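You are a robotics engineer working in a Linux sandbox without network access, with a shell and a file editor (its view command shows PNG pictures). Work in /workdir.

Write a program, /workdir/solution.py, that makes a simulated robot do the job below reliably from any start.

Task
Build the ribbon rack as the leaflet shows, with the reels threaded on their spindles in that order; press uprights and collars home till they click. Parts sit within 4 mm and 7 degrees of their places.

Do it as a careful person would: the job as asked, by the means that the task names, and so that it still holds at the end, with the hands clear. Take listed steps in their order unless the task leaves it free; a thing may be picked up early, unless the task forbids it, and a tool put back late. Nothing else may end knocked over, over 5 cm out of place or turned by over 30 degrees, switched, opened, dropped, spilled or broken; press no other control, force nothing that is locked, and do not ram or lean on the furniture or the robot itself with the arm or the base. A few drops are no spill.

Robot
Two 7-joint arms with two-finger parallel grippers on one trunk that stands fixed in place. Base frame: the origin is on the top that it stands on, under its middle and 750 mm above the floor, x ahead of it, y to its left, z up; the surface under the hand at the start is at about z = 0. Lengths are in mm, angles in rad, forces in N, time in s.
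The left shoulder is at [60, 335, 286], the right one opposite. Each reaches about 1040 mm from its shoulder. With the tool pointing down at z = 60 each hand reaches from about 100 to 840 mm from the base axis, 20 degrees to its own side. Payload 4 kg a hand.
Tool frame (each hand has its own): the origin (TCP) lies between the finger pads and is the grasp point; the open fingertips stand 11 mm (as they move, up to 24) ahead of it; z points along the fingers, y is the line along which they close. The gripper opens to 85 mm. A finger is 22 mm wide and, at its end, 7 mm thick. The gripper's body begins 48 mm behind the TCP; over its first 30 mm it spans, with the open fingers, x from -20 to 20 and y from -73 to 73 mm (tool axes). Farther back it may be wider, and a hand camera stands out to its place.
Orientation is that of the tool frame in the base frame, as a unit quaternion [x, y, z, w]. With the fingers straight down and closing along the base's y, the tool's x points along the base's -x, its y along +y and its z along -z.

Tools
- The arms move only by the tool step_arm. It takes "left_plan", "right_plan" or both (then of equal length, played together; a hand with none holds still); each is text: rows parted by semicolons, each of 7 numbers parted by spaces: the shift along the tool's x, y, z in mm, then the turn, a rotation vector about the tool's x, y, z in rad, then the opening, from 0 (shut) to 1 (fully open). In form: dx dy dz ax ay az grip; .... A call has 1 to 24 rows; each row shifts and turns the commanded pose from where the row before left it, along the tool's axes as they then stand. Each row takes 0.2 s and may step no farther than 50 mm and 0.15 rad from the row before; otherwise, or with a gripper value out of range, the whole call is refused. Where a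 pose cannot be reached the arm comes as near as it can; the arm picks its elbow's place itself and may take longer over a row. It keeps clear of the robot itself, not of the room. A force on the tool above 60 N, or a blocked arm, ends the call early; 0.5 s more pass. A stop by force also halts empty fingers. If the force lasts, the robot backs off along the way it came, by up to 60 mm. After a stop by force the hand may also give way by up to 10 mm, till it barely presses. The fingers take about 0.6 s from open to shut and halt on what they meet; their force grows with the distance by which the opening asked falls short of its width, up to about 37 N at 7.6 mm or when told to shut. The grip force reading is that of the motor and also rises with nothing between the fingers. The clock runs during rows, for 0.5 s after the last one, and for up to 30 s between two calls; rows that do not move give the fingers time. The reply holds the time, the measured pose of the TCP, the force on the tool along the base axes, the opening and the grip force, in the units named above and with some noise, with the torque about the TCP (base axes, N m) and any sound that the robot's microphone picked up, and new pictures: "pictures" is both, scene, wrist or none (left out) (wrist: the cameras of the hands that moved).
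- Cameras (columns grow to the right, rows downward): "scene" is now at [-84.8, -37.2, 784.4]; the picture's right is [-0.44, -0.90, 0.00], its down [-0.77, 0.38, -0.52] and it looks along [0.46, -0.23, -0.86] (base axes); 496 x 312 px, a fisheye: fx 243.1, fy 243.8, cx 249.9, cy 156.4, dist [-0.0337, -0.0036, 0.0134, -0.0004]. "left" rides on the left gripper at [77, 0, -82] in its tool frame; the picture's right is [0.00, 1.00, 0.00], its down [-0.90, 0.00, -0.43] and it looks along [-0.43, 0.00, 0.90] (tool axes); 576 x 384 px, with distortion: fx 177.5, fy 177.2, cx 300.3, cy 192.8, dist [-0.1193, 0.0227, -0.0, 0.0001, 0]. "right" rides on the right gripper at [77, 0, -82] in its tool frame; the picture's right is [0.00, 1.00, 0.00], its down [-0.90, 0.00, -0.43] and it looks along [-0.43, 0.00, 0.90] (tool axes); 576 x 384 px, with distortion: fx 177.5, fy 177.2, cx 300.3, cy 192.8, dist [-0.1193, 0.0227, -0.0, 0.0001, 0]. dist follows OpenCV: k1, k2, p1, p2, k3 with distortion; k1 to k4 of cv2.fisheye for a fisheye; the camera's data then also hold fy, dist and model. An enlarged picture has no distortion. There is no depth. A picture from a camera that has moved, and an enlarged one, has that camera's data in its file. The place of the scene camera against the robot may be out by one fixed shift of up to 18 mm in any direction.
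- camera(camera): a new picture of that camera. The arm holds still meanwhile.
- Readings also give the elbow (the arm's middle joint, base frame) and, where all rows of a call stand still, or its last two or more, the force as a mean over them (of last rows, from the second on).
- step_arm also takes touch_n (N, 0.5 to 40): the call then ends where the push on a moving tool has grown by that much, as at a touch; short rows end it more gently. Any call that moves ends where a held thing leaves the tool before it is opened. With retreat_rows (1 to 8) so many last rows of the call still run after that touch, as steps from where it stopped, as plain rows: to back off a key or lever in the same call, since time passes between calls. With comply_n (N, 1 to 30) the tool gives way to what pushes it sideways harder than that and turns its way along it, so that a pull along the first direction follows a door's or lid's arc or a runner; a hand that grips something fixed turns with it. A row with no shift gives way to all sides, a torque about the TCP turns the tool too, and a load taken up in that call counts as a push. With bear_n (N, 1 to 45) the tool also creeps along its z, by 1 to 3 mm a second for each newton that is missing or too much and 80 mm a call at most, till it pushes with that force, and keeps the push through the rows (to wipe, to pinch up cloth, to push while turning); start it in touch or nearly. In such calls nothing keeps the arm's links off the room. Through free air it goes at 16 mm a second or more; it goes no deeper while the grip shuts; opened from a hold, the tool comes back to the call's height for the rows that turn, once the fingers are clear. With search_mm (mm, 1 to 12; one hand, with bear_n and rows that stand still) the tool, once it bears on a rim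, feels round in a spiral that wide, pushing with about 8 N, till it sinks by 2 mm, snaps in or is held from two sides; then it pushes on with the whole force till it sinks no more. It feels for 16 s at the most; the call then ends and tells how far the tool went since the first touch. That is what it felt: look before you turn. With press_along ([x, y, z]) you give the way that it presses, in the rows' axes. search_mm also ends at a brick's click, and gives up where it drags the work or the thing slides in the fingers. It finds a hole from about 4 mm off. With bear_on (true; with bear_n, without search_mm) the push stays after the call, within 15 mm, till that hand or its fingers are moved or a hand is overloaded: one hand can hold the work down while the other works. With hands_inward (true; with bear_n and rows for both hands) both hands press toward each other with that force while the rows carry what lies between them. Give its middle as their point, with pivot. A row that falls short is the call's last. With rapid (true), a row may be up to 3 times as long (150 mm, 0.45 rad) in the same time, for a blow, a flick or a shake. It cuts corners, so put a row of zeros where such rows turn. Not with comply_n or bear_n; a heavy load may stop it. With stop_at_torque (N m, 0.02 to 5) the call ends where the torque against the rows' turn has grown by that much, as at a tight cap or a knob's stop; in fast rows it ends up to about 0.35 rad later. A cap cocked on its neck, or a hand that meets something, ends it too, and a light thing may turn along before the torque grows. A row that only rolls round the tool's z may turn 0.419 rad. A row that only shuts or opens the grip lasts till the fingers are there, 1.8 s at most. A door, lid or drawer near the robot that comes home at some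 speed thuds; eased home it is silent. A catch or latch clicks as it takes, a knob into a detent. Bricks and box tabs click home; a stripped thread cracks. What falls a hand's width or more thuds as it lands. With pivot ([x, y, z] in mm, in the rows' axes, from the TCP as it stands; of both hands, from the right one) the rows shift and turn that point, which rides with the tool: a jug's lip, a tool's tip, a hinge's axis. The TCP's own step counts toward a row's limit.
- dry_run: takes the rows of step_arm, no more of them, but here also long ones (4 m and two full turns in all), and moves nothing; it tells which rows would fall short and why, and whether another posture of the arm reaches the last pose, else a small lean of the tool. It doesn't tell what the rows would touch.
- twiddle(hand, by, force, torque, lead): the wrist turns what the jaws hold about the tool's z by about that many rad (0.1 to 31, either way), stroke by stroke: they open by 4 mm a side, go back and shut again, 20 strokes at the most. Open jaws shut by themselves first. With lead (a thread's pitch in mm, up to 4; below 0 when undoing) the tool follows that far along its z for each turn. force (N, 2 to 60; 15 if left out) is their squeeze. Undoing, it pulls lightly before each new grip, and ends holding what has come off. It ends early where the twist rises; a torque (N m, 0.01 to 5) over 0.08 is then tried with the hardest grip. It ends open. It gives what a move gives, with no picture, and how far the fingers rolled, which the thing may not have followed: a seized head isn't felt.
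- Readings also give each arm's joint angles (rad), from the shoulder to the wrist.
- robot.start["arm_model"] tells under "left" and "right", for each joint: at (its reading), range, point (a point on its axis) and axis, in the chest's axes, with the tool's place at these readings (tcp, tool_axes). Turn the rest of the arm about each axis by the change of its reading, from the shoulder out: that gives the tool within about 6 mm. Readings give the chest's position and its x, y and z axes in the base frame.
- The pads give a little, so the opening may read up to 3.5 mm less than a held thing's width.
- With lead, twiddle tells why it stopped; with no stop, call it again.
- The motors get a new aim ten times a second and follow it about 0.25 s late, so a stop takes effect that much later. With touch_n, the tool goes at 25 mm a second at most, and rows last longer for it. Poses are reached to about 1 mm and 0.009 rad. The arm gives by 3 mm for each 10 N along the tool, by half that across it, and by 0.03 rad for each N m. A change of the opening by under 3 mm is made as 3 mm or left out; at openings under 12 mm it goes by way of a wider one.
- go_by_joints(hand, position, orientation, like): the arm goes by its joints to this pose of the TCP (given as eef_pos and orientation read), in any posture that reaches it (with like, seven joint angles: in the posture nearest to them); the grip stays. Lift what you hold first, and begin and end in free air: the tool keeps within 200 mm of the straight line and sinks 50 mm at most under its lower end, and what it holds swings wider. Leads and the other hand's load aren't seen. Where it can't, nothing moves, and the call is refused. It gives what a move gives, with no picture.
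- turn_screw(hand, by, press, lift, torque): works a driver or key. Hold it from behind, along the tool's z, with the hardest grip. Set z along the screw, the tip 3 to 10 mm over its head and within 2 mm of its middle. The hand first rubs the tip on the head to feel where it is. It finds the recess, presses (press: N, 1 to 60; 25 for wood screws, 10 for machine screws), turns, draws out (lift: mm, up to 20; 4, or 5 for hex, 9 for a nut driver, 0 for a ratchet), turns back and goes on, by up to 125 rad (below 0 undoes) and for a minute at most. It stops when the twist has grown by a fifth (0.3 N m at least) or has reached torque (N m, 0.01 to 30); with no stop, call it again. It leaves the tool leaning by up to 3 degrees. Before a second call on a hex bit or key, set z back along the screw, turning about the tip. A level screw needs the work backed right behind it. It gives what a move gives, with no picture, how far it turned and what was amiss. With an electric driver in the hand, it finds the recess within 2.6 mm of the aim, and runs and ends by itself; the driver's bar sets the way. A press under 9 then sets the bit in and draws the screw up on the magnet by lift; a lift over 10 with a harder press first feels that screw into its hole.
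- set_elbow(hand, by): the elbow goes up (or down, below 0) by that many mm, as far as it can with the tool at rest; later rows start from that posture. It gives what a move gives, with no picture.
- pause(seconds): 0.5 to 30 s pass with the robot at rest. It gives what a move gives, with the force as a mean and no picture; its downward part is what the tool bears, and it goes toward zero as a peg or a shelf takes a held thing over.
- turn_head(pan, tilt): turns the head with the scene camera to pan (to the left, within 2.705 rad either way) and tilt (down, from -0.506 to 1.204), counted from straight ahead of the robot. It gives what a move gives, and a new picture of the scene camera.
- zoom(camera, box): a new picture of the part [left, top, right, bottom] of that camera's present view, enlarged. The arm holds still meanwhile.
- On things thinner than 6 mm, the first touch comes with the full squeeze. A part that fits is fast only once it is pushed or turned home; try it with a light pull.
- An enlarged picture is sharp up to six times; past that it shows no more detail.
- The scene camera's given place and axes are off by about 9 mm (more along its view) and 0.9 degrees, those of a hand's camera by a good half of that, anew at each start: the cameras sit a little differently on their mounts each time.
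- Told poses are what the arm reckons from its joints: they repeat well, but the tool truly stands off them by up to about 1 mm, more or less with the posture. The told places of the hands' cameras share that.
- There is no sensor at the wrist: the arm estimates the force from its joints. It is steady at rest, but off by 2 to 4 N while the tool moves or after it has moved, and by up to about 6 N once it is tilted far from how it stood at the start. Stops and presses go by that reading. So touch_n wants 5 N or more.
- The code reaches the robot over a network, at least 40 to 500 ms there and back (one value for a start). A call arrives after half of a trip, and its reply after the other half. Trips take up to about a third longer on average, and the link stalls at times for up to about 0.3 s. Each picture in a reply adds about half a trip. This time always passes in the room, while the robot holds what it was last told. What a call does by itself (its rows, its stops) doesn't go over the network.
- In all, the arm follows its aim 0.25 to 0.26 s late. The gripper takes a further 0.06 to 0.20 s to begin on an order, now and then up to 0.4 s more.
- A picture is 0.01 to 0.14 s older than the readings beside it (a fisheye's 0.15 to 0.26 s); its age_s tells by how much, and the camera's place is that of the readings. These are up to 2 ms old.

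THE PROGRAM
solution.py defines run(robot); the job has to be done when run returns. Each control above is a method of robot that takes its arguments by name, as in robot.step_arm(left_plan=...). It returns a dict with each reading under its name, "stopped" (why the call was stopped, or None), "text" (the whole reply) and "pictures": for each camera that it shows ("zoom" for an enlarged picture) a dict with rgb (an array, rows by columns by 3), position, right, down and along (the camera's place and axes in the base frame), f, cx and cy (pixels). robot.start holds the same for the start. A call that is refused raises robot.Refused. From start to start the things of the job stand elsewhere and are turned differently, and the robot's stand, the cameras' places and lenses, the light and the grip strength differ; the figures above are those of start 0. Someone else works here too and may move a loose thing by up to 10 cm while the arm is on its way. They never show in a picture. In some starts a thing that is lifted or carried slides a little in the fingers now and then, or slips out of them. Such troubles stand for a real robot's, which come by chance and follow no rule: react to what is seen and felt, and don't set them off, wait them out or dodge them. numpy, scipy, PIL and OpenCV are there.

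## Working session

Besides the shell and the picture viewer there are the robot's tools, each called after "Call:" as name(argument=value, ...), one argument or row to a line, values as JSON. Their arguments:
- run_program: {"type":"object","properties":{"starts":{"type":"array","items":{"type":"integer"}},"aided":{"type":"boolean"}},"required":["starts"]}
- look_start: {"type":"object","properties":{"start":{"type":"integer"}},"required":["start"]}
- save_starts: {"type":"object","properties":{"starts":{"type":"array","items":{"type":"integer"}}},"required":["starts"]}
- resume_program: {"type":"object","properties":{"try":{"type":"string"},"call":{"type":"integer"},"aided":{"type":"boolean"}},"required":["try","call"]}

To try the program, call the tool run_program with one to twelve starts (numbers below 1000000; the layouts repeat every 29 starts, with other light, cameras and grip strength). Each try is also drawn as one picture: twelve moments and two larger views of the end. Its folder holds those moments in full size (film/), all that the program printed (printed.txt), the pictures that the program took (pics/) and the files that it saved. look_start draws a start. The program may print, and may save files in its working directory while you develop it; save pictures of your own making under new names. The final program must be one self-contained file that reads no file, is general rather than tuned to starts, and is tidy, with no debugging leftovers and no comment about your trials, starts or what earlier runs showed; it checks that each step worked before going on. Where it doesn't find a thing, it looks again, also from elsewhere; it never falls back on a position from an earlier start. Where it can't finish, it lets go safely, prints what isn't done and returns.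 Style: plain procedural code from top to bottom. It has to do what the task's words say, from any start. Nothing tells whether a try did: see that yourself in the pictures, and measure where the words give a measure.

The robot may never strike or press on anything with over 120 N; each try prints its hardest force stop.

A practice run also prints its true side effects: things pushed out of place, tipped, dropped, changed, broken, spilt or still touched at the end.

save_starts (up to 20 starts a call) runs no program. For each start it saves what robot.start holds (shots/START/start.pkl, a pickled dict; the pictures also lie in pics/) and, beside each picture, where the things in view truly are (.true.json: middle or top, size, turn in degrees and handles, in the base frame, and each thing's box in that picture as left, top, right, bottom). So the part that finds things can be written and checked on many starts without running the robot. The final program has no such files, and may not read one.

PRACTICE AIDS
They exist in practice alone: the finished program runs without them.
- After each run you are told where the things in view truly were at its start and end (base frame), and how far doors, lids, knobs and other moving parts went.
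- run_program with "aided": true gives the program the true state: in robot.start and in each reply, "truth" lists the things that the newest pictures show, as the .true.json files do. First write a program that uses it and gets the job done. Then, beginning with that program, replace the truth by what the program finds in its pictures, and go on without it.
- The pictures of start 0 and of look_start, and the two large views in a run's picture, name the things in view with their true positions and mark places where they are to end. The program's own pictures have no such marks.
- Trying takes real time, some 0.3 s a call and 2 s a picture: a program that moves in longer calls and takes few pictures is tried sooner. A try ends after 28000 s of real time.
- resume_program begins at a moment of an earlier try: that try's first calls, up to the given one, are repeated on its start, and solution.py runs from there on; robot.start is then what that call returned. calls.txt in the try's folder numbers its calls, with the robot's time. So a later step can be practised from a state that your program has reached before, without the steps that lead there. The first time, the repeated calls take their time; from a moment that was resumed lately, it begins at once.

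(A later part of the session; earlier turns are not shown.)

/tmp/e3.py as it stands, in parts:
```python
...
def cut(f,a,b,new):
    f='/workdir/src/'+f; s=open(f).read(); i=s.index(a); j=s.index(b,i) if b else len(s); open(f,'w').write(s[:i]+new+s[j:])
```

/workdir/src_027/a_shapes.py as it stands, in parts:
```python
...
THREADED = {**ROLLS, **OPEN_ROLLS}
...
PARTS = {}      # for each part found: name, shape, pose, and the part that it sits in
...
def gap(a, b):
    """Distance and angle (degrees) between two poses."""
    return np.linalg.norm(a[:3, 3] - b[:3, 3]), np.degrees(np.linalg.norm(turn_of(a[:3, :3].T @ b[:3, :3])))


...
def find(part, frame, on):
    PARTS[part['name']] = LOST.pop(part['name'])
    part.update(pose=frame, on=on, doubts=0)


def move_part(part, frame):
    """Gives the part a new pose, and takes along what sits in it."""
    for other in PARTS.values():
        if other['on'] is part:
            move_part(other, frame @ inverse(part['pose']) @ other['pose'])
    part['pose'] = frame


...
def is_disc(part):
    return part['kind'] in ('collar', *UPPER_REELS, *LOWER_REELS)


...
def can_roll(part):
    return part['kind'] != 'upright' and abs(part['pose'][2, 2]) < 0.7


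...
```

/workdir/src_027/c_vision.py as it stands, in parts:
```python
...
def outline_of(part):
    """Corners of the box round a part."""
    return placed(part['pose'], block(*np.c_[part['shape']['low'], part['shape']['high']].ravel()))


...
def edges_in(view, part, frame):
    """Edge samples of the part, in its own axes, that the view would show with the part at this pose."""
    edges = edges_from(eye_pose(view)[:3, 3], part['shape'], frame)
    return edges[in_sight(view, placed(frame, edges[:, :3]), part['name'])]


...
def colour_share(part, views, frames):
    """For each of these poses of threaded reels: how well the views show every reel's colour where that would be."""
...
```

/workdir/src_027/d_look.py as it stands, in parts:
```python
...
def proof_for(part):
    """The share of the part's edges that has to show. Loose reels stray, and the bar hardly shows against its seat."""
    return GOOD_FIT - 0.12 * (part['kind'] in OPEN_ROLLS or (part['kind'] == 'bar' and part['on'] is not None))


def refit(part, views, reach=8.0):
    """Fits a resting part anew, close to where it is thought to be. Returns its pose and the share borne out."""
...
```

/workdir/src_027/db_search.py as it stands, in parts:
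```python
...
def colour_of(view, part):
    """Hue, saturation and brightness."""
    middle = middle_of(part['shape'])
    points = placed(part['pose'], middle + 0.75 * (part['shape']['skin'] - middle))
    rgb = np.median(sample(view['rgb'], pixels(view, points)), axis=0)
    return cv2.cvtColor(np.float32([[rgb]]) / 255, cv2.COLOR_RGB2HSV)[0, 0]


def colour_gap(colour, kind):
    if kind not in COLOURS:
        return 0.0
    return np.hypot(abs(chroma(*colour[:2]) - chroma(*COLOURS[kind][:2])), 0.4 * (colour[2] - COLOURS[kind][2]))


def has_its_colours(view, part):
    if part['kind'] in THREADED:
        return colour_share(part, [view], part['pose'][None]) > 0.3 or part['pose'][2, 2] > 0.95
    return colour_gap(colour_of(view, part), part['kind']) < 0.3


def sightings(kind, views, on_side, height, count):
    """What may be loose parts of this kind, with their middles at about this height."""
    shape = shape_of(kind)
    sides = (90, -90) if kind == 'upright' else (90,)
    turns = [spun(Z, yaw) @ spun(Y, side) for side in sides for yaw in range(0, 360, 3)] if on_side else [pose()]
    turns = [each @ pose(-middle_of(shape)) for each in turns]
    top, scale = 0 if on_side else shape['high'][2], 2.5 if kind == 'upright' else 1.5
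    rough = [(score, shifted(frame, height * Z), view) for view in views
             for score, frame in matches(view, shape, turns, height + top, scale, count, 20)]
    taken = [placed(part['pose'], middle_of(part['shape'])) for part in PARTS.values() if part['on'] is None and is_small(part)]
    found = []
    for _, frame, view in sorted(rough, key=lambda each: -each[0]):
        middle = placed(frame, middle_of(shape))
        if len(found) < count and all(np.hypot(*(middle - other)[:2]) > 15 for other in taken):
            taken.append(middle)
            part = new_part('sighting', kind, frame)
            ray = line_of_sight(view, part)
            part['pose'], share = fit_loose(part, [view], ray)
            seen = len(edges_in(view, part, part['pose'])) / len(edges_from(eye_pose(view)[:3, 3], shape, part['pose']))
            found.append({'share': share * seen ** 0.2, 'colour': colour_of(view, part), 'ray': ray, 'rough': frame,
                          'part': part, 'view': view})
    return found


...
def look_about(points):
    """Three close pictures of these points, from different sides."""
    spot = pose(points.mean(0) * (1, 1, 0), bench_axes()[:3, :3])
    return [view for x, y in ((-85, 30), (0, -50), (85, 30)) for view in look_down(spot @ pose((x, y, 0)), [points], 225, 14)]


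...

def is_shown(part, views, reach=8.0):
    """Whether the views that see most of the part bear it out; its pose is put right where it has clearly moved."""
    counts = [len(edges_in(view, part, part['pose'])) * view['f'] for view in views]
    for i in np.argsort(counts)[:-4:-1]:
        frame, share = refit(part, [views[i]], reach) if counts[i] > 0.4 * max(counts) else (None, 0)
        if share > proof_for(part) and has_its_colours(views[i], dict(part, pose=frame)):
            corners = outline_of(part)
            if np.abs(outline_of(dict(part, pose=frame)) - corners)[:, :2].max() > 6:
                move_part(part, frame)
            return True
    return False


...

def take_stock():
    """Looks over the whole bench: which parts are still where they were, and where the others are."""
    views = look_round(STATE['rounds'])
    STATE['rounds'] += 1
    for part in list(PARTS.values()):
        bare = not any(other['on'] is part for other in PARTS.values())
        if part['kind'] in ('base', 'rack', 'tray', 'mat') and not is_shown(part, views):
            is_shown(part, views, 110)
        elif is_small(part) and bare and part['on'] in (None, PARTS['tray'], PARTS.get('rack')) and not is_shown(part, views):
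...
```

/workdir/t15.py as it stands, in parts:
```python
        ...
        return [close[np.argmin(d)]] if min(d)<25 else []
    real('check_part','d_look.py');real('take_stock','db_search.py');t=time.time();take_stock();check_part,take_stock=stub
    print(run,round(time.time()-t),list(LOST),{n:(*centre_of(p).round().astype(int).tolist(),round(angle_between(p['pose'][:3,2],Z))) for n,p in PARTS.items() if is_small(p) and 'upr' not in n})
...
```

Call:
run_program(
  starts=[43,7,9,1,2,3,4,10,11,23],
)

```text
start 43: the program ran to its end; ended at 1595 s after 863 calls; force stops 0; side effects: none; picture: runs/027_start43/film.png
truly, at the start (base frame, mm): ribbon rack base middle [483.0, -33.0, 12.0], turned 88.0 degrees; reel spindle middle [426.0, -463.0, 20.0], turned 126.0 degrees; narrow ribbon reel middle [384.0, 205.0, 10.0], turned -108.0 degrees; narrow ribbon reel middle [626.0, 296.0, 18.0], turned 90.0 degrees; narrow ribbon reel middle [527.0, 139.0, 18.0], turned -98.0 degrees; narrow ribbon reel middle [454.0, 296.0, 18.0], turned 90.0 degrees; narrow ribbon reel middle [626.0, 210.0, 18.0], turned 90.0 degrees; reel spindle middle [480.0, -215.0, 84.0], turned 90.0 degrees; wide ribbon reel middle [454.0, 124.0, 21.0], turned 90.0 degrees; wide ribbon reel middle [540.0, 296.0, 21.0], turned 90.0 degrees; wide ribbon reel middle [678.0, -27.0, 13.0], turned 121.0 degrees; wide ribbon reel middle [540.0, 210.0, 21.0], turned 90.0 degrees; guide bar middle [652.0, -384.0, 13.0], turned 41.0 degrees; rack upright middle [483.0, -405.0, 69.0], turned 90.0 degrees; rack upright middle [483.0, -345.0, 69.0], turned 90.0 degrees; spindle collar middle [714.0, -370.0, 5.0], turned -172.0 degrees
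truly, at the end (base frame, mm): ribbon rack base middle [482.0, -32.0, 12.0], turned 88.0 degrees; reel spindle middle [494.0, -34.0, 69.0], turned -2.0 degrees; narrow ribbon reel middle [429.0, -73.0, 118.0], turned -2.0 degrees; narrow ribbon reel middle [431.0, -53.0, 118.0], turned -2.0 degrees; narrow ribbon reel middle [431.0, -31.0, 118.0], turned 178.0 degrees; narrow ribbon reel middle [432.0, -11.0, 118.0], turned -2.0 degrees; narrow ribbon reel middle [433.0, 9.0, 118.0], turned -2.0 degrees; reel spindle middle [431.0, -30.0, 119.0], turned -2.0 degrees; wide ribbon reel middle [493.0, -75.0, 68.0], turned -2.0 degrees; wide ribbon reel middle [494.0, -49.0, 68.0], turned -3.0 degrees; wide ribbon reel middle [495.0, -23.0, 68.0], turned -2.0 degrees; wide ribbon reel middle [496.0, 2.0, 68.0], turned -2.0 degrees; guide bar middle [541.0, -34.0, 50.0], turned 87.0 degrees; rack upright middle [479.0, -98.0, 72.0], turned 88.0 degrees; rack upright middle [485.0, 34.0, 72.0], turned 88.0 degrees; spindle collar middle [497.0, 20.0, 69.0], turned -2.0 degrees
test drop orange [626. 297. 141.]
Looking again: the orange slipped out.
test drop spindle 1 [ 428. -465.   82.]
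Looking again: the spindle 1 slipped out.
test drop pink [530. 215. 179.]
Looking again: the pink slipped out.
Looking again: the teal is not to be seen.
Looking again: the teal slipped out.
test drop lower roll [ 485. -253.  153.]
Looking again: the lower roll slipped out.
test drop bar [ 622. -276.  111.]
Looking again: the bar slipped out.
The rack is built.
cpu 180

start 7: the program ran to its end; ended at 1642 s after 850 calls; force stops 0; side effects: none; picture: runs/027_start7/film.png
truly, at the start (base frame, mm): ribbon rack base middle [467.0, -95.0, 12.0], turned 83.0 degrees; reel spindle middle [595.0, -422.0, 19.0], turned 33.0 degrees; narrow ribbon reel middle [454.0, 160.0, 18.0], turned 90.0 degrees; narrow ribbon reel middle [707.0, 254.0, 10.0], turned 139.0 degrees; narrow ribbon reel middle [540.0, 74.0, 18.0], turned 90.0 degrees; narrow ribbon reel middle [411.0, 249.0, 17.0], turned -47.0 degrees; narrow ribbon reel middle [705.0, 146.0, 10.0], turned 77.0 degrees; reel spindle middle [480.0, -265.0, 84.0], turned 90.0 degrees; wide ribbon reel middle [432.0, 74.0, 21.0], turned -126.0 degrees; wide ribbon reel middle [548.0, 258.0, 21.0], turned 37.0 degrees; wide ribbon reel middle [678.0, -178.0, 13.0], turned 172.0 degrees; wide ribbon reel middle [613.0, 152.0, 21.0], turned -114.0 degrees; guide bar middle [650.0, -360.0, 24.0], turned 90.0 degrees; rack upright middle [483.0, -455.0, 69.0], turned 90.0 degrees; rack upright middle [483.0, -395.0, 69.0], turned 90.0 degrees; spindle collar middle [704.0, -409.0, 5.0], turned -6.0 degrees
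truly, at the end (base frame, mm): ribbon rack base middle [466.0, -95.0, 12.0], turned 84.0 degrees; reel spindle middle [478.0, -96.0, 69.0], turned 174.0 degrees; narrow ribbon reel middle [410.0, -133.0, 118.0], turned 174.0 degrees; narrow ribbon reel middle [413.0, -113.0, 118.0], turned 174.0 degrees; narrow ribbon reel middle [415.0, -92.0, 118.0], turned 174.0 degrees; narrow ribbon reel middle [417.0, -72.0, 118.0], turned -6.0 degrees; narrow ribbon reel middle [419.0, -52.0, 118.0], turned -6.0 degrees; reel spindle middle [415.0, -90.0, 119.0], turned 174.0 degrees; wide ribbon reel middle [473.0, -137.0, 68.0], turned 174.0 degrees; wide ribbon reel middle [476.0, -111.0, 68.0], turned 174.0 degrees; wide ribbon reel middle [479.0, -85.0, 68.0], turned -6.0 degrees; wide ribbon reel middle [481.0, -60.0, 68.0], turned -6.0 degrees; guide bar middle [523.0, -101.0, 50.0], turned 84.0 degrees; rack upright middle [458.0, -161.0, 72.0], turned 84.0 degrees; rack upright middle [472.0, -30.0, 72.0], turned 84.0 degrees; spindle collar middle [483.0, -43.0, 69.0], turned 174.0 degrees
test drop upright 1 [ 484. -396.  230.]
Looking again: the upright 1 slipped out.
Looking again: the blue slipped out.
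test drop collar 1 [ 545. -274.   82.]
Looking again: the collar 1 slipped out.
test drop spindle 1 [ 542. -392.   60.]
Looking again: the spindle 1 slipped out.
test drop purple [431.  75. 107.]
Looking again: the purple slipped out.
test drop teal [550. -14. 102.]
Looking again: the teal slipped out.
test drop lower roll [ 480. -284.  137.]
Looking again: the lower roll slipped out.
The rack is built.
cpu 145

start 9: the program ran to its end; ended at 1538 s after 714 calls; force stops 0; side effects: none; picture: runs/027_start9/film.png
truly, at the start (base frame, mm): ribbon rack base middle [512.0, -105.0, 12.0], turned 99.0 degrees; reel spindle middle [701.0, -370.0, 13.0], turned 96.0 degrees; narrow ribbon reel middle [454.0, 160.0, 18.0], turned 90.0 degrees; narrow ribbon reel middle [626.0, 246.0, 18.0], turned 90.0 degrees; narrow ribbon reel middle [540.0, 74.0, 18.0], turned 90.0 degrees; narrow ribbon reel middle [454.0, 246.0, 18.0], turned 90.0 degrees; narrow ribbon reel middle [711.0, 150.0, 10.0], turned -179.0 degrees; reel spindle middle [484.0, -268.0, 84.0], turned 87.0 degrees; wide ribbon reel middle [388.0, 71.0, 16.0], turned 110.0 degrees; wide ribbon reel middle [526.0, 183.0, 21.0], turned 176.0 degrees; wide ribbon reel middle [688.0, -58.0, 13.0], turned -59.0 degrees; wide ribbon reel middle [607.0, 160.0, 21.0], turned -83.0 degrees; guide bar middle [653.0, -449.0, 13.0], turned 27.0 degrees; rack upright middle [478.0, -458.0, 69.0], turned 87.0 degrees; rack upright middle [481.0, -398.0, 69.0], turned 87.0 degrees; spindle collar middle [606.0, -407.0, 13.0], turned -80.0 degrees
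truly, at the end (base frame, mm): ribbon rack base middle [512.0, -105.0, 12.0], turned 99.0 degrees; reel spindle middle [523.0, -104.0, 69.0], turned 9.0 degrees; narrow ribbon reel middle [468.0, -155.0, 118.0], turned -171.0 degrees; narrow ribbon reel middle [464.0, -135.0, 118.0], turned 9.0 degrees; narrow ribbon reel middle [461.0, -114.0, 118.0], turned 9.0 degrees; narrow ribbon reel middle [458.0, -94.0, 118.0], turned 9.0 degrees; narrow ribbon reel middle [454.0, -74.0, 118.0], turned 9.0 degrees; reel spindle middle [461.0, -112.0, 119.0], turned 9.0 degrees; wide ribbon reel middle [529.0, -144.0, 68.0], turned -171.0 degrees; wide ribbon reel middle [525.0, -118.0, 68.0], turned 9.0 degrees; wide ribbon reel middle [521.0, -93.0, 68.0], turned -171.0 degrees; wide ribbon reel middle [517.0, -68.0, 68.0], turned 9.0 degrees; guide bar middle [570.0, -95.0, 50.0], turned 99.0 degrees; rack upright middle [522.0, -170.0, 72.0], turned 99.0 degrees; rack upright middle [501.0, -40.0, 72.0], turned 99.0 degrees; spindle collar middle [514.0, -51.0, 69.0], turned 9.0 degrees
test drop yellow [ 471. -225.  175.]
Looking again: the yellow slipped out.
test drop upper roll [ 467. -163.  210.]
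Looking again: the upper roll slipped out.
test drop purple [ 434. -169.  179.]
Looking again: the purple slipped out.
The rack is built.
cpu 183

start 1: the program ran to its end; ended at 1363 s after 720 calls; force stops 0; side effects: none; picture: runs/027_start1/film.png
truly, at the start (base frame, mm): ribbon rack base middle [478.0, -55.0, 12.0], turned 81.0 degrees; reel spindle middle [601.0, -211.0, 18.0], turned -49.0 degrees; narrow ribbon reel middle [465.0, 199.0, 18.0], turned 106.0 degrees; narrow ribbon reel middle [642.0, 308.0, 18.0], turned -160.0 degrees; narrow ribbon reel middle [540.0, 124.0, 18.0], turned 90.0 degrees; narrow ribbon reel middle [449.0, 305.0, 18.0], turned -20.0 degrees; narrow ribbon reel middle [681.0, 207.0, 15.0], turned 7.0 degrees; reel spindle middle [480.0, -215.0, 84.0], turned 90.0 degrees; wide ribbon reel middle [402.0, 110.0, 18.0], turned -49.0 degrees; wide ribbon reel middle [540.0, 296.0, 21.0], turned 90.0 degrees; wide ribbon reel middle [678.0, 27.0, 13.0], turned 55.0 degrees; wide ribbon reel middle [540.0, 210.0, 21.0], turned 90.0 degrees; guide bar middle [596.0, -323.0, 16.0], turned -79.0 degrees; rack upright middle [483.0, -405.0, 69.0], turned 90.0 degrees; rack upright middle [483.0, -345.0, 69.0], turned 90.0 degrees; spindle collar middle [714.0, -328.0, 5.0], turned 168.0 degrees
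truly, at the end (base frame, mm): ribbon rack base middle [477.0, -55.0, 12.0], turned 80.0 degrees; reel spindle middle [427.0, -46.0, 119.0], turned -10.0 degrees; narrow ribbon reel middle [420.0, -89.0, 118.0], turned 170.0 degrees; narrow ribbon reel middle [423.0, -69.0, 118.0], turned 170.0 degrees; narrow ribbon reel middle [427.0, -48.0, 118.0], turned -10.0 degrees; narrow ribbon reel middle [430.0, -28.0, 118.0], turned -10.0 degrees; narrow ribbon reel middle [434.0, -8.0, 118.0], turned -10.0 degrees; reel spindle middle [488.0, -57.0, 69.0], turned -10.0 degrees; wide ribbon reel middle [481.0, -97.0, 68.0], turned -10.0 degrees; wide ribbon reel middle [485.0, -72.0, 68.0], turned 170.0 degrees; wide ribbon reel middle [490.0, -46.0, 68.0], turned -10.0 degrees; wide ribbon reel middle [495.0, -21.0, 68.0], turned 169.0 degrees; guide bar middle [535.0, -65.0, 50.0], turned -100.0 degrees; rack upright middle [465.0, -120.0, 72.0], turned 80.0 degrees; rack upright middle [488.0, 10.0, 72.0], turned 80.0 degrees; spindle collar middle [437.0, 7.0, 119.0], turned 170.0 degrees
test drop upright 1 [ 484. -236.  249.]
Looking again: the upright 1 slipped out.
test drop upright 2 [ 483. -404.  213.]
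Looking again: the upright 2 slipped out.
test drop spindle 2 [ 480. -236.  113.]
Looking again: the spindle 2 slipped out.
test drop blue [629. 113.  74.]
Looking again: the blue slipped out.
The rack is built.
cpu 159

start 2: the program ran to its end; ended at 482 s after 236 calls; force stops 0; side effects: none; picture: runs/027_start2/film.png
truly, at the start (base frame, mm): ribbon rack base middle [480.0, -55.0, 12.0], turned 87.0 degrees; reel spindle middle [483.0, -278.0, 84.0], turned 90.0 degrees; narrow ribbon reel middle [418.0, 223.0, 18.0], turned 0.0 degrees; narrow ribbon reel middle [626.0, 296.0, 18.0], turned 90.0 degrees; narrow ribbon reel middle [566.0, 130.0, 18.0], turned -71.0 degrees; narrow ribbon reel middle [404.0, 307.0, 16.0], turned 39.0 degrees; narrow ribbon reel middle [631.0, 228.0, 18.0], turned 1.0 degrees; reel spindle middle [483.0, -218.0, 84.0], turned 90.0 degrees; wide ribbon reel middle [373.0, 128.0, 13.0], turned 95.0 degrees; wide ribbon reel middle [540.0, 296.0, 21.0], turned 90.0 degrees; wide ribbon reel middle [668.0, 69.0, 17.0], turned -163.0 degrees; wide ribbon reel middle [540.0, 210.0, 21.0], turned 90.0 degrees; guide bar middle [638.0, -388.0, 14.0], turned 117.0 degrees; rack upright middle [487.0, -408.0, 69.0], turned 90.0 degrees; rack upright middle [487.0, -348.0, 69.0], turned 90.0 degrees; spindle collar middle [573.0, -282.0, 13.0], turned 90.0 degrees
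truly, at the end (base frame, mm): ribbon rack base middle [480.0, -55.0, 12.0], turned 87.0 degrees; reel spindle middle [484.0, -278.0, 84.0], turned 90.0 degrees; narrow ribbon reel middle [418.0, 223.0, 18.0], turned 0.0 degrees; narrow ribbon reel middle [626.0, 296.0, 18.0], turned 90.0 degrees; narrow ribbon reel middle [566.0, 130.0, 18.0], turned -71.0 degrees; narrow ribbon reel middle [404.0, 307.0, 16.0], turned 39.0 degrees; narrow ribbon reel middle [631.0, 228.0, 18.0], turned 1.0 degrees; reel spindle middle [483.0, -218.0, 84.0], turned 90.0 degrees; wide ribbon reel middle [373.0, 128.0, 13.0], turned 95.0 degrees; wide ribbon reel middle [540.0, 296.0, 21.0], turned 90.0 degrees; wide ribbon reel middle [668.0, 69.0, 17.0], turned -163.0 degrees; wide ribbon reel middle [540.0, 210.0, 21.0], turned 90.0 degrees; guide bar middle [638.0, -388.0, 14.0], turned 117.0 degrees; rack upright middle [487.0, -408.0, 69.0], turned 90.0 degrees; rack upright middle [428.0, -375.0, 27.0], turned 177.0 degrees; spindle collar middle [573.0, -282.0, 13.0], turned 90.0 degrees
test drop upright 1 [ 486. -293.  250.]
Looking again: the upright 1 slipped out.
Looking again: the upright 1 cannot be taken.
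Looking again: the upright 1 cannot be taken.
Looking again: the upright 1 cannot be taken.
Looking again: the upright 1 cannot be taken.
Looking again: the upright 1 cannot be taken.
Stopped, because the upright 1 cannot be taken. Not done: setting the uprights, threading and laying in the upper roll, threading and laying in the lower roll, laying in the bar, the last look.
cpu 69

start 3: the program ran to its end; ended at 1258 s after 710 calls; force stops 0; side effects: none; picture: runs/027_start3/film.png
truly, at the start (base frame, mm): ribbon rack base middle [583.0, -65.0, 12.0], turned 176.0 degrees; reel spindle middle [471.0, -283.0, 84.0], turned 95.0 degrees; narrow ribbon reel middle [454.0, 210.0, 18.0], turned 90.0 degrees; narrow ribbon reel middle [705.0, 287.0, 10.0], turned 17.0 degrees; narrow ribbon reel middle [540.0, 124.0, 18.0], turned 90.0 degrees; narrow ribbon reel middle [454.0, 296.0, 18.0], turned 90.0 degrees; narrow ribbon reel middle [626.0, 210.0, 18.0], turned 90.0 degrees; reel spindle middle [466.0, -223.0, 84.0], turned 95.0 degrees; wide ribbon reel middle [345.0, 203.0, 13.0], turned 132.0 degrees; wide ribbon reel middle [540.0, 296.0, 21.0], turned 90.0 degrees; wide ribbon reel middle [628.0, 80.0, 19.0], turned -40.0 degrees; wide ribbon reel middle [540.0, 210.0, 21.0], turned 90.0 degrees; guide bar middle [686.0, -295.0, 12.0], turned -65.0 degrees; rack upright middle [485.0, -412.0, 69.0], turned 95.0 degrees; rack upright middle [480.0, -352.0, 69.0], turned 95.0 degrees; spindle collar middle [688.0, -347.0, 10.0], turned -71.0 degrees
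truly, at the end (base frame, mm): ribbon rack base middle [583.0, -67.0, 12.0], turned 176.0 degrees; reel spindle middle [579.0, -118.0, 119.0], turned 86.0 degrees; narrow ribbon reel middle [622.0, -121.0, 118.0], turned 86.0 degrees; narrow ribbon reel middle [601.0, -119.0, 118.0], turned 86.0 degrees; narrow ribbon reel middle [581.0, -118.0, 118.0], turned 86.0 degrees; narrow ribbon reel middle [560.0, -116.0, 118.0], turned 86.0 degrees; narrow ribbon reel middle [540.0, -115.0, 118.0], turned 86.0 degrees; reel spindle middle [583.0, -55.0, 69.0], turned -94.0 degrees; wide ribbon reel middle [624.0, -58.0, 68.0], turned -95.0 degrees; wide ribbon reel middle [598.0, -56.0, 68.0], turned 85.0 degrees; wide ribbon reel middle [572.0, -54.0, 68.0], turned 86.0 degrees; wide ribbon reel middle [548.0, -52.0, 68.0], turned 86.0 degrees; guide bar middle [589.0, -9.0, 50.0], turned -5.0 degrees; rack upright middle [649.0, -73.0, 72.0], turned 176.0 degrees; rack upright middle [517.0, -62.0, 72.0], turned 176.0 degrees; spindle collar middle [530.0, -51.0, 69.0], turned -94.0 degrees
test drop orange [504. -99. 179.]
Looking again: the orange slipped out.
test drop blue [561.  31. 178.]
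Looking again: the blue slipped out.
test drop collar 2 [ 687. -348.  157.]
Looking again: the collar 2 slipped out.
test drop lower roll [ 483. -258.  202.]
Looking again: the lower roll slipped out.
test drop bar [587.   0. 125.]
Looking again: the bar slipped out.
The rack is built.
cpu 115

start 4: the program ran to its end; ended at 874 s after 496 calls; force stops 0; side effects: none; picture: runs/027_start4/film.png
truly, at the start (base frame, mm): ribbon rack base middle [507.0, -52.0, 12.0], turned 81.0 degrees; reel spindle middle [407.0, -461.0, 11.0], turned 80.0 degrees; narrow ribbon reel middle [454.0, 210.0, 18.0], turned 90.0 degrees; narrow ribbon reel middle [648.0, 315.0, 18.0], turned -64.0 degrees; narrow ribbon reel middle [552.0, 171.0, 18.0], turned -77.0 degrees; narrow ribbon reel middle [454.0, 296.0, 18.0], turned 90.0 degrees; narrow ribbon reel middle [664.0, 187.0, 18.0], turned 11.0 degrees; reel spindle middle [480.0, -215.0, 84.0], turned 90.0 degrees; wide ribbon reel middle [394.0, 126.0, 17.0], turned -16.0 degrees; wide ribbon reel middle [540.0, 296.0, 21.0], turned 90.0 degrees; wide ribbon reel middle [668.0, 25.0, 13.0], turned -136.0 degrees; wide ribbon reel middle [381.0, 267.0, 13.0], turned 2.0 degrees; guide bar middle [606.0, -334.0, 19.0], turned 110.0 degrees; rack upright middle [483.0, -405.0, 69.0], turned 90.0 degrees; rack upright middle [483.0, -345.0, 69.0], turned 90.0 degrees; spindle collar middle [570.0, -280.0, 13.0], turned 90.0 degrees
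truly, at the end (base frame, mm): ribbon rack base middle [506.0, -52.0, 12.0], turned 81.0 degrees; reel spindle middle [407.0, -461.0, 11.0], turned 80.0 degrees; narrow ribbon reel middle [480.0, -277.0, 40.0], turned 91.0 degrees; narrow ribbon reel middle [480.0, -275.0, 60.0], turned -61.0 degrees; narrow ribbon reel middle [555.0, 168.0, 18.0], turned -84.0 degrees; narrow ribbon reel middle [481.0, -275.0, 80.0], turned 90.0 degrees; narrow ribbon reel middle [480.0, -276.0, 100.0], turned 15.0 degrees; reel spindle middle [480.0, -276.0, 84.0], turned 91.0 degrees; wide ribbon reel middle [394.0, 126.0, 17.0], turned -16.0 degrees; wide ribbon reel middle [540.0, 296.0, 21.0], turned 90.0 degrees; wide ribbon reel middle [668.0, 25.0, 13.0], turned -136.0 degrees; wide ribbon reel middle [381.0, 267.0, 13.0], turned 2.0 degrees; guide bar middle [615.0, -331.0, 16.0], turned 110.0 degrees; rack upright middle [496.0, -117.0, 72.0], turned 81.0 degrees; rack upright middle [516.0, 13.0, 72.0], turned 81.0 degrees; spindle collar middle [569.0, -281.0, 13.0], turned 90.0 degrees
test drop upright 1 [ 483. -346.  156.]
Looking again: the upright 1 slipped out.
test drop yellow [553. 171. 105.]
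Looking again: the yellow slipped out.
Looking again: the green does not sit right.
Looking again: the blue does not sit right.
Looking again: the blue cannot be taken.
Looking again: the blue cannot be taken.
Looking again: the blue cannot be taken.
Looking again: the blue cannot be taken.
Looking again: the blue cannot be taken.
Stopped, because the blue cannot be taken. Not done: threading and laying in the upper roll, threading and laying in the lower roll, laying in the bar, the last look.
cpu 88

start 10: the program ran to its end; ended at 1286 s after 602 calls; force stops 0; side effects: none; picture: runs/027_start10/film.png
truly, at the start (base frame, mm): ribbon rack base middle [532.0, -56.0, 12.0], turned 86.0 degrees; reel spindle middle [480.0, -275.0, 84.0], turned 90.0 degrees; narrow ribbon reel middle [619.0, 292.0, 18.0], turned 114.0 degrees; narrow ribbon reel middle [700.0, 290.0, 10.0], turned -101.0 degrees; narrow ribbon reel middle [477.0, 121.0, 18.0], turned 90.0 degrees; narrow ribbon reel middle [454.0, 296.0, 18.0], turned 90.0 degrees; narrow ribbon reel middle [626.0, 210.0, 18.0], turned 90.0 degrees; reel spindle middle [500.0, -213.0, 30.0], turned 70.0 degrees; wide ribbon reel middle [373.0, 271.0, 13.0], turned -113.0 degrees; wide ribbon reel middle [540.0, 296.0, 21.0], turned 90.0 degrees; wide ribbon reel middle [704.0, -74.0, 13.0], turned 56.0 degrees; wide ribbon reel middle [472.0, 214.0, 21.0], turned 19.0 degrees; guide bar middle [644.0, -395.0, 13.0], turned -66.0 degrees; rack upright middle [483.0, -405.0, 69.0], turned 90.0 degrees; rack upright middle [483.0, -345.0, 69.0], turned 90.0 degrees; spindle collar middle [697.0, -372.0, 5.0], turned 174.0 degrees
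truly, at the end (base frame, mm): ribbon rack base middle [531.0, -56.0, 12.0], turned 86.0 degrees; reel spindle middle [480.0, -52.0, 119.0], turned -4.0 degrees; narrow ribbon reel middle [477.0, -96.0, 118.0], turned 176.0 degrees; narrow ribbon reel middle [479.0, -75.0, 118.0], turned 176.0 degrees; narrow ribbon reel middle [480.0, -54.0, 118.0], turned -4.0 degrees; narrow ribbon reel middle [482.0, -34.0, 118.0], turned -4.0 degrees; narrow ribbon reel middle [483.0, -14.0, 118.0], turned -4.0 degrees; reel spindle middle [543.0, -56.0, 69.0], turned -4.0 degrees; wide ribbon reel middle [541.0, -97.0, 68.0], turned 176.0 degrees; wide ribbon reel middle [542.0, -71.0, 68.0], turned -4.0 degrees; wide ribbon reel middle [544.0, -45.0, 68.0], turned -4.0 degrees; wide ribbon reel middle [545.0, -20.0, 68.0], turned -4.0 degrees; guide bar middle [590.0, -58.0, 50.0], turned -94.0 degrees; rack upright middle [526.0, -122.0, 72.0], turned 86.0 degrees; rack upright middle [535.0, 10.0, 72.0], turned 86.0 degrees; spindle collar middle [547.0, -2.0, 69.0], turned 176.0 degrees
test drop collar 1 [ 570. -215.  177.]
Looking again: the collar 1 slipped out.
The rack is built.
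cpu 113

start 11: the program ran to its end; ended at 1087 s after 552 calls; force stops 0; side effects: none; picture: runs/027_start11/film.png
truly, at the start (base frame, mm): ribbon rack base middle [380.0, -51.0, 12.0], turned 143.0 degrees; reel spindle middle [601.0, -400.0, 14.0], turned -141.0 degrees; narrow ribbon reel middle [173.0, 116.0, 18.0], turned 135.0 degrees; narrow ribbon reel middle [338.0, 312.0, 10.0], turned 48.0 degrees; narrow ribbon reel middle [294.0, 116.0, 18.0], turned 135.0 degrees; narrow ribbon reel middle [112.0, 177.0, 18.0], turned 135.0 degrees; narrow ribbon reel middle [294.0, 238.0, 18.0], turned 135.0 degrees; reel spindle middle [491.0, -166.0, 84.0], turned 135.0 degrees; wide ribbon reel middle [202.0, -18.0, 13.0], turned -42.0 degrees; wide ribbon reel middle [173.0, 238.0, 21.0], turned 135.0 degrees; wide ribbon reel middle [502.0, 77.0, 13.0], turned 101.0 degrees; wide ribbon reel middle [233.0, 177.0, 21.0], turned 135.0 degrees; guide bar middle [679.0, -113.0, 24.0], turned 135.0 degrees; rack upright middle [628.0, -298.0, 69.0], turned 135.0 degrees; rack upright middle [585.0, -256.0, 69.0], turned 135.0 degrees; spindle collar middle [755.0, -204.0, 13.0], turned 167.0 degrees
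truly, at the end (base frame, mm): ribbon rack base middle [379.0, -53.0, 12.0], turned 143.0 degrees; reel spindle middle [386.0, -44.0, 69.0], turned 53.0 degrees; narrow ribbon reel middle [382.0, -119.0, 118.0], turned -127.0 degrees; narrow ribbon reel middle [366.0, -108.0, 118.0], turned 53.0 degrees; narrow ribbon reel middle [351.0, -95.0, 118.0], turned -127.0 degrees; narrow ribbon reel middle [334.0, -82.0, 118.0], turned -127.0 degrees; narrow ribbon reel middle [317.0, -70.0, 118.0], turned -127.0 degrees; reel spindle middle [348.0, -93.0, 119.0], turned -127.0 degrees; wide ribbon reel middle [418.0, -69.0, 68.0], turned 53.0 degrees; wide ribbon reel middle [398.0, -53.0, 68.0], turned -127.0 degrees; wide ribbon reel middle [377.0, -37.0, 68.0], turned -127.0 degrees; wide ribbon reel middle [357.0, -22.0, 68.0], turned -127.0 degrees; guide bar middle [415.0, -6.0, 50.0], turned 143.0 degrees; rack upright middle [431.0, -93.0, 72.0], turned 143.0 degrees; rack upright middle [327.0, -13.0, 72.0], turned 142.0 degrees; spindle collar middle [343.0, -11.0, 69.0], turned 53.0 degrees
test drop spindle 2 [ 506. -181.  111.]
test drop green [174. 122. 202.]
Looking again: the green slipped out.
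The rack is built.
cpu 135

start 23: the program ran to its end; ended at 958 s after 443 calls; force stops 0; side effects: none; picture: runs/027_start23/film.png
truly, at the start (base frame, mm): ribbon rack base middle [473.0, -52.0, 12.0], turned -95.0 degrees; reel spindle middle [717.0, -234.0, 11.0], turned 175.0 degrees; narrow ribbon reel middle [380.0, 230.0, 10.0], turned 173.0 degrees; narrow ribbon reel middle [680.0, 300.0, 15.0], turned 146.0 degrees; narrow ribbon reel middle [540.0, 124.0, 18.0], turned 90.0 degrees; narrow ribbon reel middle [456.0, 314.0, 18.0], turned -102.0 degrees; narrow ribbon reel middle [709.0, 193.0, 10.0], turned 78.0 degrees; reel spindle middle [480.0, -215.0, 84.0], turned 90.0 degrees; wide ribbon reel middle [426.0, 126.0, 21.0], turned 120.0 degrees; wide ribbon reel middle [568.0, 315.0, 21.0], turned -173.0 degrees; wide ribbon reel middle [674.0, -12.0, 13.0], turned 146.0 degrees; wide ribbon reel middle [523.0, 215.0, 21.0], turned 44.0 degrees; guide bar middle [671.0, -389.0, 12.0], turned 48.0 degrees; rack upright middle [483.0, -405.0, 69.0], turned 90.0 degrees; rack upright middle [483.0, -345.0, 69.0], turned 90.0 degrees; spindle collar middle [542.0, -289.0, 13.0], turned 72.0 degrees
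truly, at the end (base frame, mm): ribbon rack base middle [472.0, -52.0, 12.0], turned -95.0 degrees; reel spindle middle [717.0, -234.0, 11.0], turned 175.0 degrees; narrow ribbon reel middle [480.0, -275.0, 40.0], turned -127.0 degrees; narrow ribbon reel middle [480.0, -273.0, 60.0], turned 146.0 degrees; narrow ribbon reel middle [538.0, 122.0, 18.0], turned 92.0 degrees; narrow ribbon reel middle [456.0, 314.0, 18.0], turned -102.0 degrees; narrow ribbon reel middle [709.0, 193.0, 10.0], turned 78.0 degrees; reel spindle middle [480.0, -275.0, 84.0], turned -31.0 degrees; wide ribbon reel middle [426.0, 126.0, 21.0], turned 120.0 degrees; wide ribbon reel middle [568.0, 315.0, 21.0], turned -173.0 degrees; wide ribbon reel middle [674.0, -12.0, 13.0], turned 146.0 degrees; wide ribbon reel middle [523.0, 215.0, 21.0], turned 44.0 degrees; guide bar middle [671.0, -389.0, 12.0], turned 49.0 degrees; rack upright middle [478.0, 13.0, 72.0], turned -95.0 degrees; rack upright middle [467.0, -118.0, 72.0], turned -95.0 degrees; spindle collar middle [542.0, -289.0, 13.0], turned 72.0 degrees
test drop upright 1 [ 470. -117.  137.]
Looking again: the upright 1 slipped out.
test drop spindle 2 [ 479. -256.  112.]
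Looking again: there is no way to carry the spindle 2.
test drop yellow [540. 124. 141.]
Looking again: the yellow slipped out.
Looking again: the yellow cannot be taken.
Looking again: the yellow cannot be taken.
Looking again: the yellow cannot be taken.
Looking again: the yellow cannot be taken.
Looking again: the yellow cannot be taken.
Stopped, because the yellow cannot be taken. Not done: threading and laying in the upper roll, threading and laying in the lower roll, laying in the bar, the last look.
cpu 126
```

```bash
cd /workdir; for s in 4 23; do echo == $s; grep "rest yellow\|TROUBLE\|rest green" runs/027_start$s/log.txt | cut -c1-150 | sed -n '1,16p'; done; echo == 2;  grep "upright 1\|TROUBLE" runs/027_start2/log.txt | cut -c1-170 | sed -n '4,14p'; echo; grep "TROUBLE\|teal" runs/027_start43/log.txt | grep -v stock | cut -c1-150 | tail -18 | head -12
```

```text
== 4
[74 t132.7] fit 26 k30 c74 rest green 0.95 d[-0.3 -0.9 -4.4] r[-9.3  0.3  1.9] at [454.3 295.6  18. ]
[74 t132.7] fit 31 k35 c74 rest yellow 0.86 d[ 0.1  0.  -2.8] r[4.1 3.2 0. ] at [552.5 170.6  18. ]
[112 t233.7] TROUBLE the upright 1 slipped out
[132 t259.6] fit 54 k57 c132 rest green 0.95 d[-0.6  0.4 -0.5] r[-0. -0. -2.] at [453.7 295.9  18. ]
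[132 t259.6] fit 59 k62 c132 rest yellow 0.90 d[ 0.2  0.  -0.5] r[-0. -0.  2.] at [552.6 170.7  18. ]
[275 t503.5] fit 93 k103 c275 rest yellow 1.00 d[-0.4  0.1 -0.4] r[ 0.  0. -2.] at [552.  170.8  18.1]
[282 t515.8] TROUBLE the yellow slipped out
[310 t558.0] fit 96 k107 c310 rest green 0.95 d[-0.6  0.1 -0.5] r[-0. -0. -2.] at [453.7 295.7  18. ]
[310 t558.0] fit 107 k118 c310 rest yellow 0.55 d[-0.6  0.9 -0. ] r[ 0.   0.  -0.1] at [ 479.1 -276.    81.7]
[310 t558.0] fit 108 k119 c310 rest yellow 0.63 d[ 0.1 -6.4 -5.5] r[ 0.8  0.5 -0. ] at [ 479.9 -283.3   76.2]
[310 t558.0] fit 109 k120 c310 rest yellow 0.81 d[-7.8 -7.7 -4.5] r[ 0.6 -0.2 -2. ] at [ 471.9 -284.6   77.2]
[318 t575.5] fit 110 k121 c318 rest yellow 0.64 d[ -1.7   4.9 -14.7] r[ 4.  -0.3  2. ] at [ 478.1 -272.    67. ]
[318 t575.5] fit 111 k122 c318 rest yellow 0.49 d[-4.9 -4.1 -9.5] r[ 1.7  0.1 -0. ] at [ 474.8 -281.    72.2]
[318 t575.5] fit 112 k123 c318 rest yellow 0.84 d[ -0.    0.4 -18.1] r[-4.7 -2.7  2.1] at [ 479.7 -276.5   63.6]
[323 t586.4] fit 113 k126 c323 rest green 1.00 d[-0.2  1.  -0.3] r[-0. -0. -2.] at [454.1 296.5  18.2]
[338 t613.4] fit 116 k129 c338 rest green 0.35 d[ 0.1  0.8 -0. ] r[ 0. -0.  0.] at [ 479.8 -276.   101.7]
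== 23
[71 t151.1] fit 30 k34 c71 rest green 0.98 d[-0.4 -0.5 -3. ] r[-5.6  2.   2.1] at [456.1 313.9  18. ]
[71 t151.1] fit 31 k35 c71 rest yellow 0.97 d[-0.2  0.3 -2.1] r[-0.3  3.6  2. ] at [540.3 124.3  18. ]
[99 t238.7] TROUBLE the upright 1 slipped out
[123 t272.8] fit 55 k59 c123 rest green 0.99 d[ 0.3 -0.5  0.5] r[0. 0. 0.] at [456.4 313.4  18. ]
[123 t272.8] fit 56 k60 c123 rest yellow 0.98 d[ 0.2 -0.3 -0.5] r[-0. -0. -0.] at [540.4 123.9  18. ]
[198 t447.5] TROUBLE there is no way to carry the spindle 2
[234 t524.0] fit 97 k104 c234 rest green 0.99 d[ 0.4 -0.2  0.5] r[-0.  0. -0.] at [456.5 313.8  18. ]
[234 t524.0] fit 98 k105 c234 rest yellow 0.98 d[ 0.4 -0.9 -0.5] r[-0.  0.  2.] at [540.6 123.3  18. ]
[322 t725.2] fit 126 k138 c322 rest yellow 1.00 d[-0.8 -0.3 -0.5] r[-0.  0. -2.] at [539.4 123.9  18. ]
[329 t740.4] TROUBLE the yellow slipped out
[356 t787.7] fit 132 k145 c356 rest green 1.00 d[0.1 0.1 0.5] r[-0.  0.  2.] at [456.2 314.   18. ]
[356 t787.7] fit 140 k153 c356 rest yellow 0.72 d[-1.1 -4.4 -6.9] r[-4.3 -1.4 -2. ] at [ 478.9 -280.3   74.9]
[360 t801.9] fit 141 k156 c360 rest yellow 0.99 d[  1.5   7.1 -14.8] r[ 3.2  1.4 -2. ] at [ 480.3 -273.2   60.1]
[360 t801.9] TROUBLE there is no way to get the yellow to its place
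[360 t801.9] TROUBLE there is no way to lay the yellow aside
[360 t801.9] TROUBLE the yellow cannot be taken
== 2
[89 t193.4] fit 36 k39 c89 rest upright 1 0.81 d[-0.  -0.2  0.5] r[0.  0.  0.1] at [ 487.1 -348.1   21.7]
[94 t205.0] TEST DROP upright 1 0.33467544257696535 [ 486.4 -292.6  249.8]
[96 t208.3] TROUBLE the upright 1 slipped out
[124 t256.2] fit 55 k59 c124 rest upright 1 0.23 d[-7.3 -1.4 -0. ] r[ 0.  -0.   0.7] at [ 479.8 -349.5   21.7]
[124 t256.2] fit 56 k60 c124 rest upright 1 0.23 d[-7.8  0.9 -0. ] r[ 0.  0. -1.] at [ 479.3 -347.3   21.7]
[124 t256.2] fit 57 k61 c124 rest upright 1 0.31 d[ 0.4 -7.9  0.1] r[ 0.  -0.   1.9] at [ 487.5 -356.    21.8]
[124 t256.2] fit 58 k62 c124 rest upright 1 0.25 d[1.8 3.7 0. ] r[-0.  -0.  -1.3] at [484.4  13.6  24. ]
[124 t256.2] fit 59 k63 c124 rest upright 1 0.23 d[ 1.8 -8.4  0.1] r[-0.  -0.  -2.5] at [484.4   1.6  24.1]
[124 t256.2] fit 60 k64 c124 rest upright 1 0.18 d[ 7.9 -7.5 -0. ] r[0.  0.  0.8] at [490.5   2.5  24. ]
[134 t275.7] fit 61 k65 c134 rest upright 1 0.13 d[-8.2 -6.2 -0. ] r[ 0.  -0.   2.3] at [ 478.9 -354.4   21.7]
[134 t275.7] fit 62 k66 c134 rest upright 1 0.19 d[-8.1 -7.9 -0.2] r[0.  0.  2.3] at [ 479.  -356.1   21.6]

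[565 t1043.0] TROUBLE the teal is not to be seen
[587 t1077.6] fit 176 k200 c587 rest teal 0.98 d[-0.5 -0.5 -2.6] r[-1.2  4.6 -1.9] at [534.3 211.6  20.5]
[587 t1077.6] grip case 202 teal left pitch 27 z 13 cpu 0.5
[593 t1096.6] fit 177 k203 c593 rest teal 1.00 d[-0.1  0.5 -0.5] r[ 0. -0. -2.] at [534.1 212.2  20.5]
[598 t1106.6] TROUBLE the teal slipped out
[624 t1135.8] fit 184 k211 c624 rest teal 0.49 d[-1.7 -8.5  3.5] r[-1.3  0.5 -2. ] at [ 478.6 -284.3  122.7]
[624 t1135.8] fit 185 k212 c624 rest teal 0.42 d[-0.3  0.3 -0. ] r[ 0.  -0.   0.1] at [ 479.9 -275.6  119.2]
[624 t1135.8] fit 186 k213 c624 rest teal 0.42 d[ 0.  -1.5  0. ] r[-0.  0. -0.] at [ 480.3 -277.4  119.2]
[632 t1144.6] fit 187 k214 c632 rest teal 0.29 d[ 0.4 -0.4 -0. ] r[ 0.  -0.   0.1] at [ 480.7 -276.2  119.1]
[632 t1144.6] fit 188 k215 c632 rest teal 0.33 d[-0.2 -0.1 -0. ] r[ 0.  0. -0.] at [ 480.  -275.9  119.2]
[632 t1144.6] fit 189 k216 c632 rest teal 0.37 d[ 3.8 -0.1 -3. ] r[ 0.6  0.9 -0. ] at [ 484.  -276.   116.1]
[632 t1144.6] fit 190 k217 c632 rest teal 0.99 d[ 0.2 -0.2 -0.7] r[-0.1 -0.2  2. ] at [533.7 210.9  20.5]
```

```bash
cd /workdir; cat > /tmp/p.py <<'EOF'
exec(open('/tmp/e3.py').read())
cut('db_search.py','def has_its_colours','def sightings','''def has_its_colours(view, part):
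    """Whether the view shows the part's own colours there, and not rather those of a reel that lies under it."""
    if part['kind'] in THREADED:
        return colour_share(part, [view], part['pose'][None]) > 0.3 or part['pose'][2, 2] > 0.95
    colour = colour_of(view, part)
    rivals = [other for other in PARTS.values() if is_disc(part) and is_disc(other) and gap(part['pose'], other['pose'])[0] < 30]
    return colour_gap(colour, part['kind']) <= min([0.3] + [colour_gap(colour, other['kind']) for other in rivals])


''')
cut('db_search.py','def is_shown','def take_stock','''def shown_at(part, views, reach=8.0):
    """The pose, close to the supposed one, at which the views that see most of the part bear it out; or None."""
    counts = [len(edges_in(view, part, part['pose'])) * view['f'] for view in views]
    for i in np.argsort(counts)[:-4:-1]:
        frame, share = refit(part, [views[i]], reach) if counts[i] > 0.4 * max(counts) else (None, 0)
        if share > proof_for(part) and has_its_colours(views[i], dict(part, pose=frame)):
            return frame
    return None


def is_shown(part, views, reach=8.0):
    """Whether the views bear the part out; its pose is put right where it has clearly moved."""
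    frame = shown_at(part, views, reach)
    if frame is not None and np.abs(outline_of(dict(part, pose=frame)) - outline_of(part))[:, :2].max() > 6:
        move_part(part, frame)
    return frame is not None


def search_seats(part, views):
    """Looks for a lost part where it has sat or was to sit: in these views, and then from close by."""
    for close, (on, seat) in product((False, True), part['seats']):
        trial = dict(part, pose=on['pose'] @ seat, on=on)
        vacant = all(gap(trial['pose'], other['pose'])[0] > 8 for other in PARTS.values())
        if vacant and on['name'] in PARTS and not can_roll(on):
            frame = shown_at(trial, look_about(outline_of(trial)) if close else views)
            if frame is not None and gap(frame, trial['pose'])[0] < (5 if is_disc(part) else 10):
                find(part, trial['pose'], on)
                return


''')
EOF
python3 /tmp/p.py; grep "fallen\|close" runs/027_start2/log.txt | cut -c1-140 | head -5; grep "stock" runs/027_start2/log.txt | tail -1 | grep -o "'upright 1': [^)]*)"; grep "rest upright 1" runs/027_start2/log.txt | tail -1; grep "look_round case" runs/027_start2/log.txt | tail -1; python3 sh2.py 1 1.3 027_start2:$(grep "rest upright 1" runs/027_start2/log.txt | tail -1 | awk '{print $4}')
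```

```text
[74 t163.2] fit 27 k31 c74 close bar 0.86 d[ 1.9  1.5 -3.3] r[2.2 1.1 1. ] at [ 637.7 -387.5   11.7]
[74 t163.2] fit 28 k31 c74 close bar 0.68 d[ 1.9  1.5 -3.3] r[2.2 1.1 1. ] at [ 637.7 -387.5   11.7]
[74 t163.2] close bar True 2
[78 t172.3] fit 30 k33 c78 close collar 1 0.89 d[ 1.7 -0.8  2.1] r[-0.   0.  -0.8] at [ 573.  -217.3   13.1]
[78 t172.3] fit 31 k33 c78 close collar 1 0.90 d[ 1.7 -0.8  2.1] r[-0.   0.  -0.8] at [ 573.  -217.3   13.1]
'upright 1': ([428.0, -375.0, 28.0], 93)
[234 t474.4] fit 164 k182 c234 rest upright 1 0.80 d[ 0.5 -2.3 -3.6] r[-3.1  0.  -0.1] at [ 450.9 -335.    27. ]
[234 t474.4] look_round case 163 8
```

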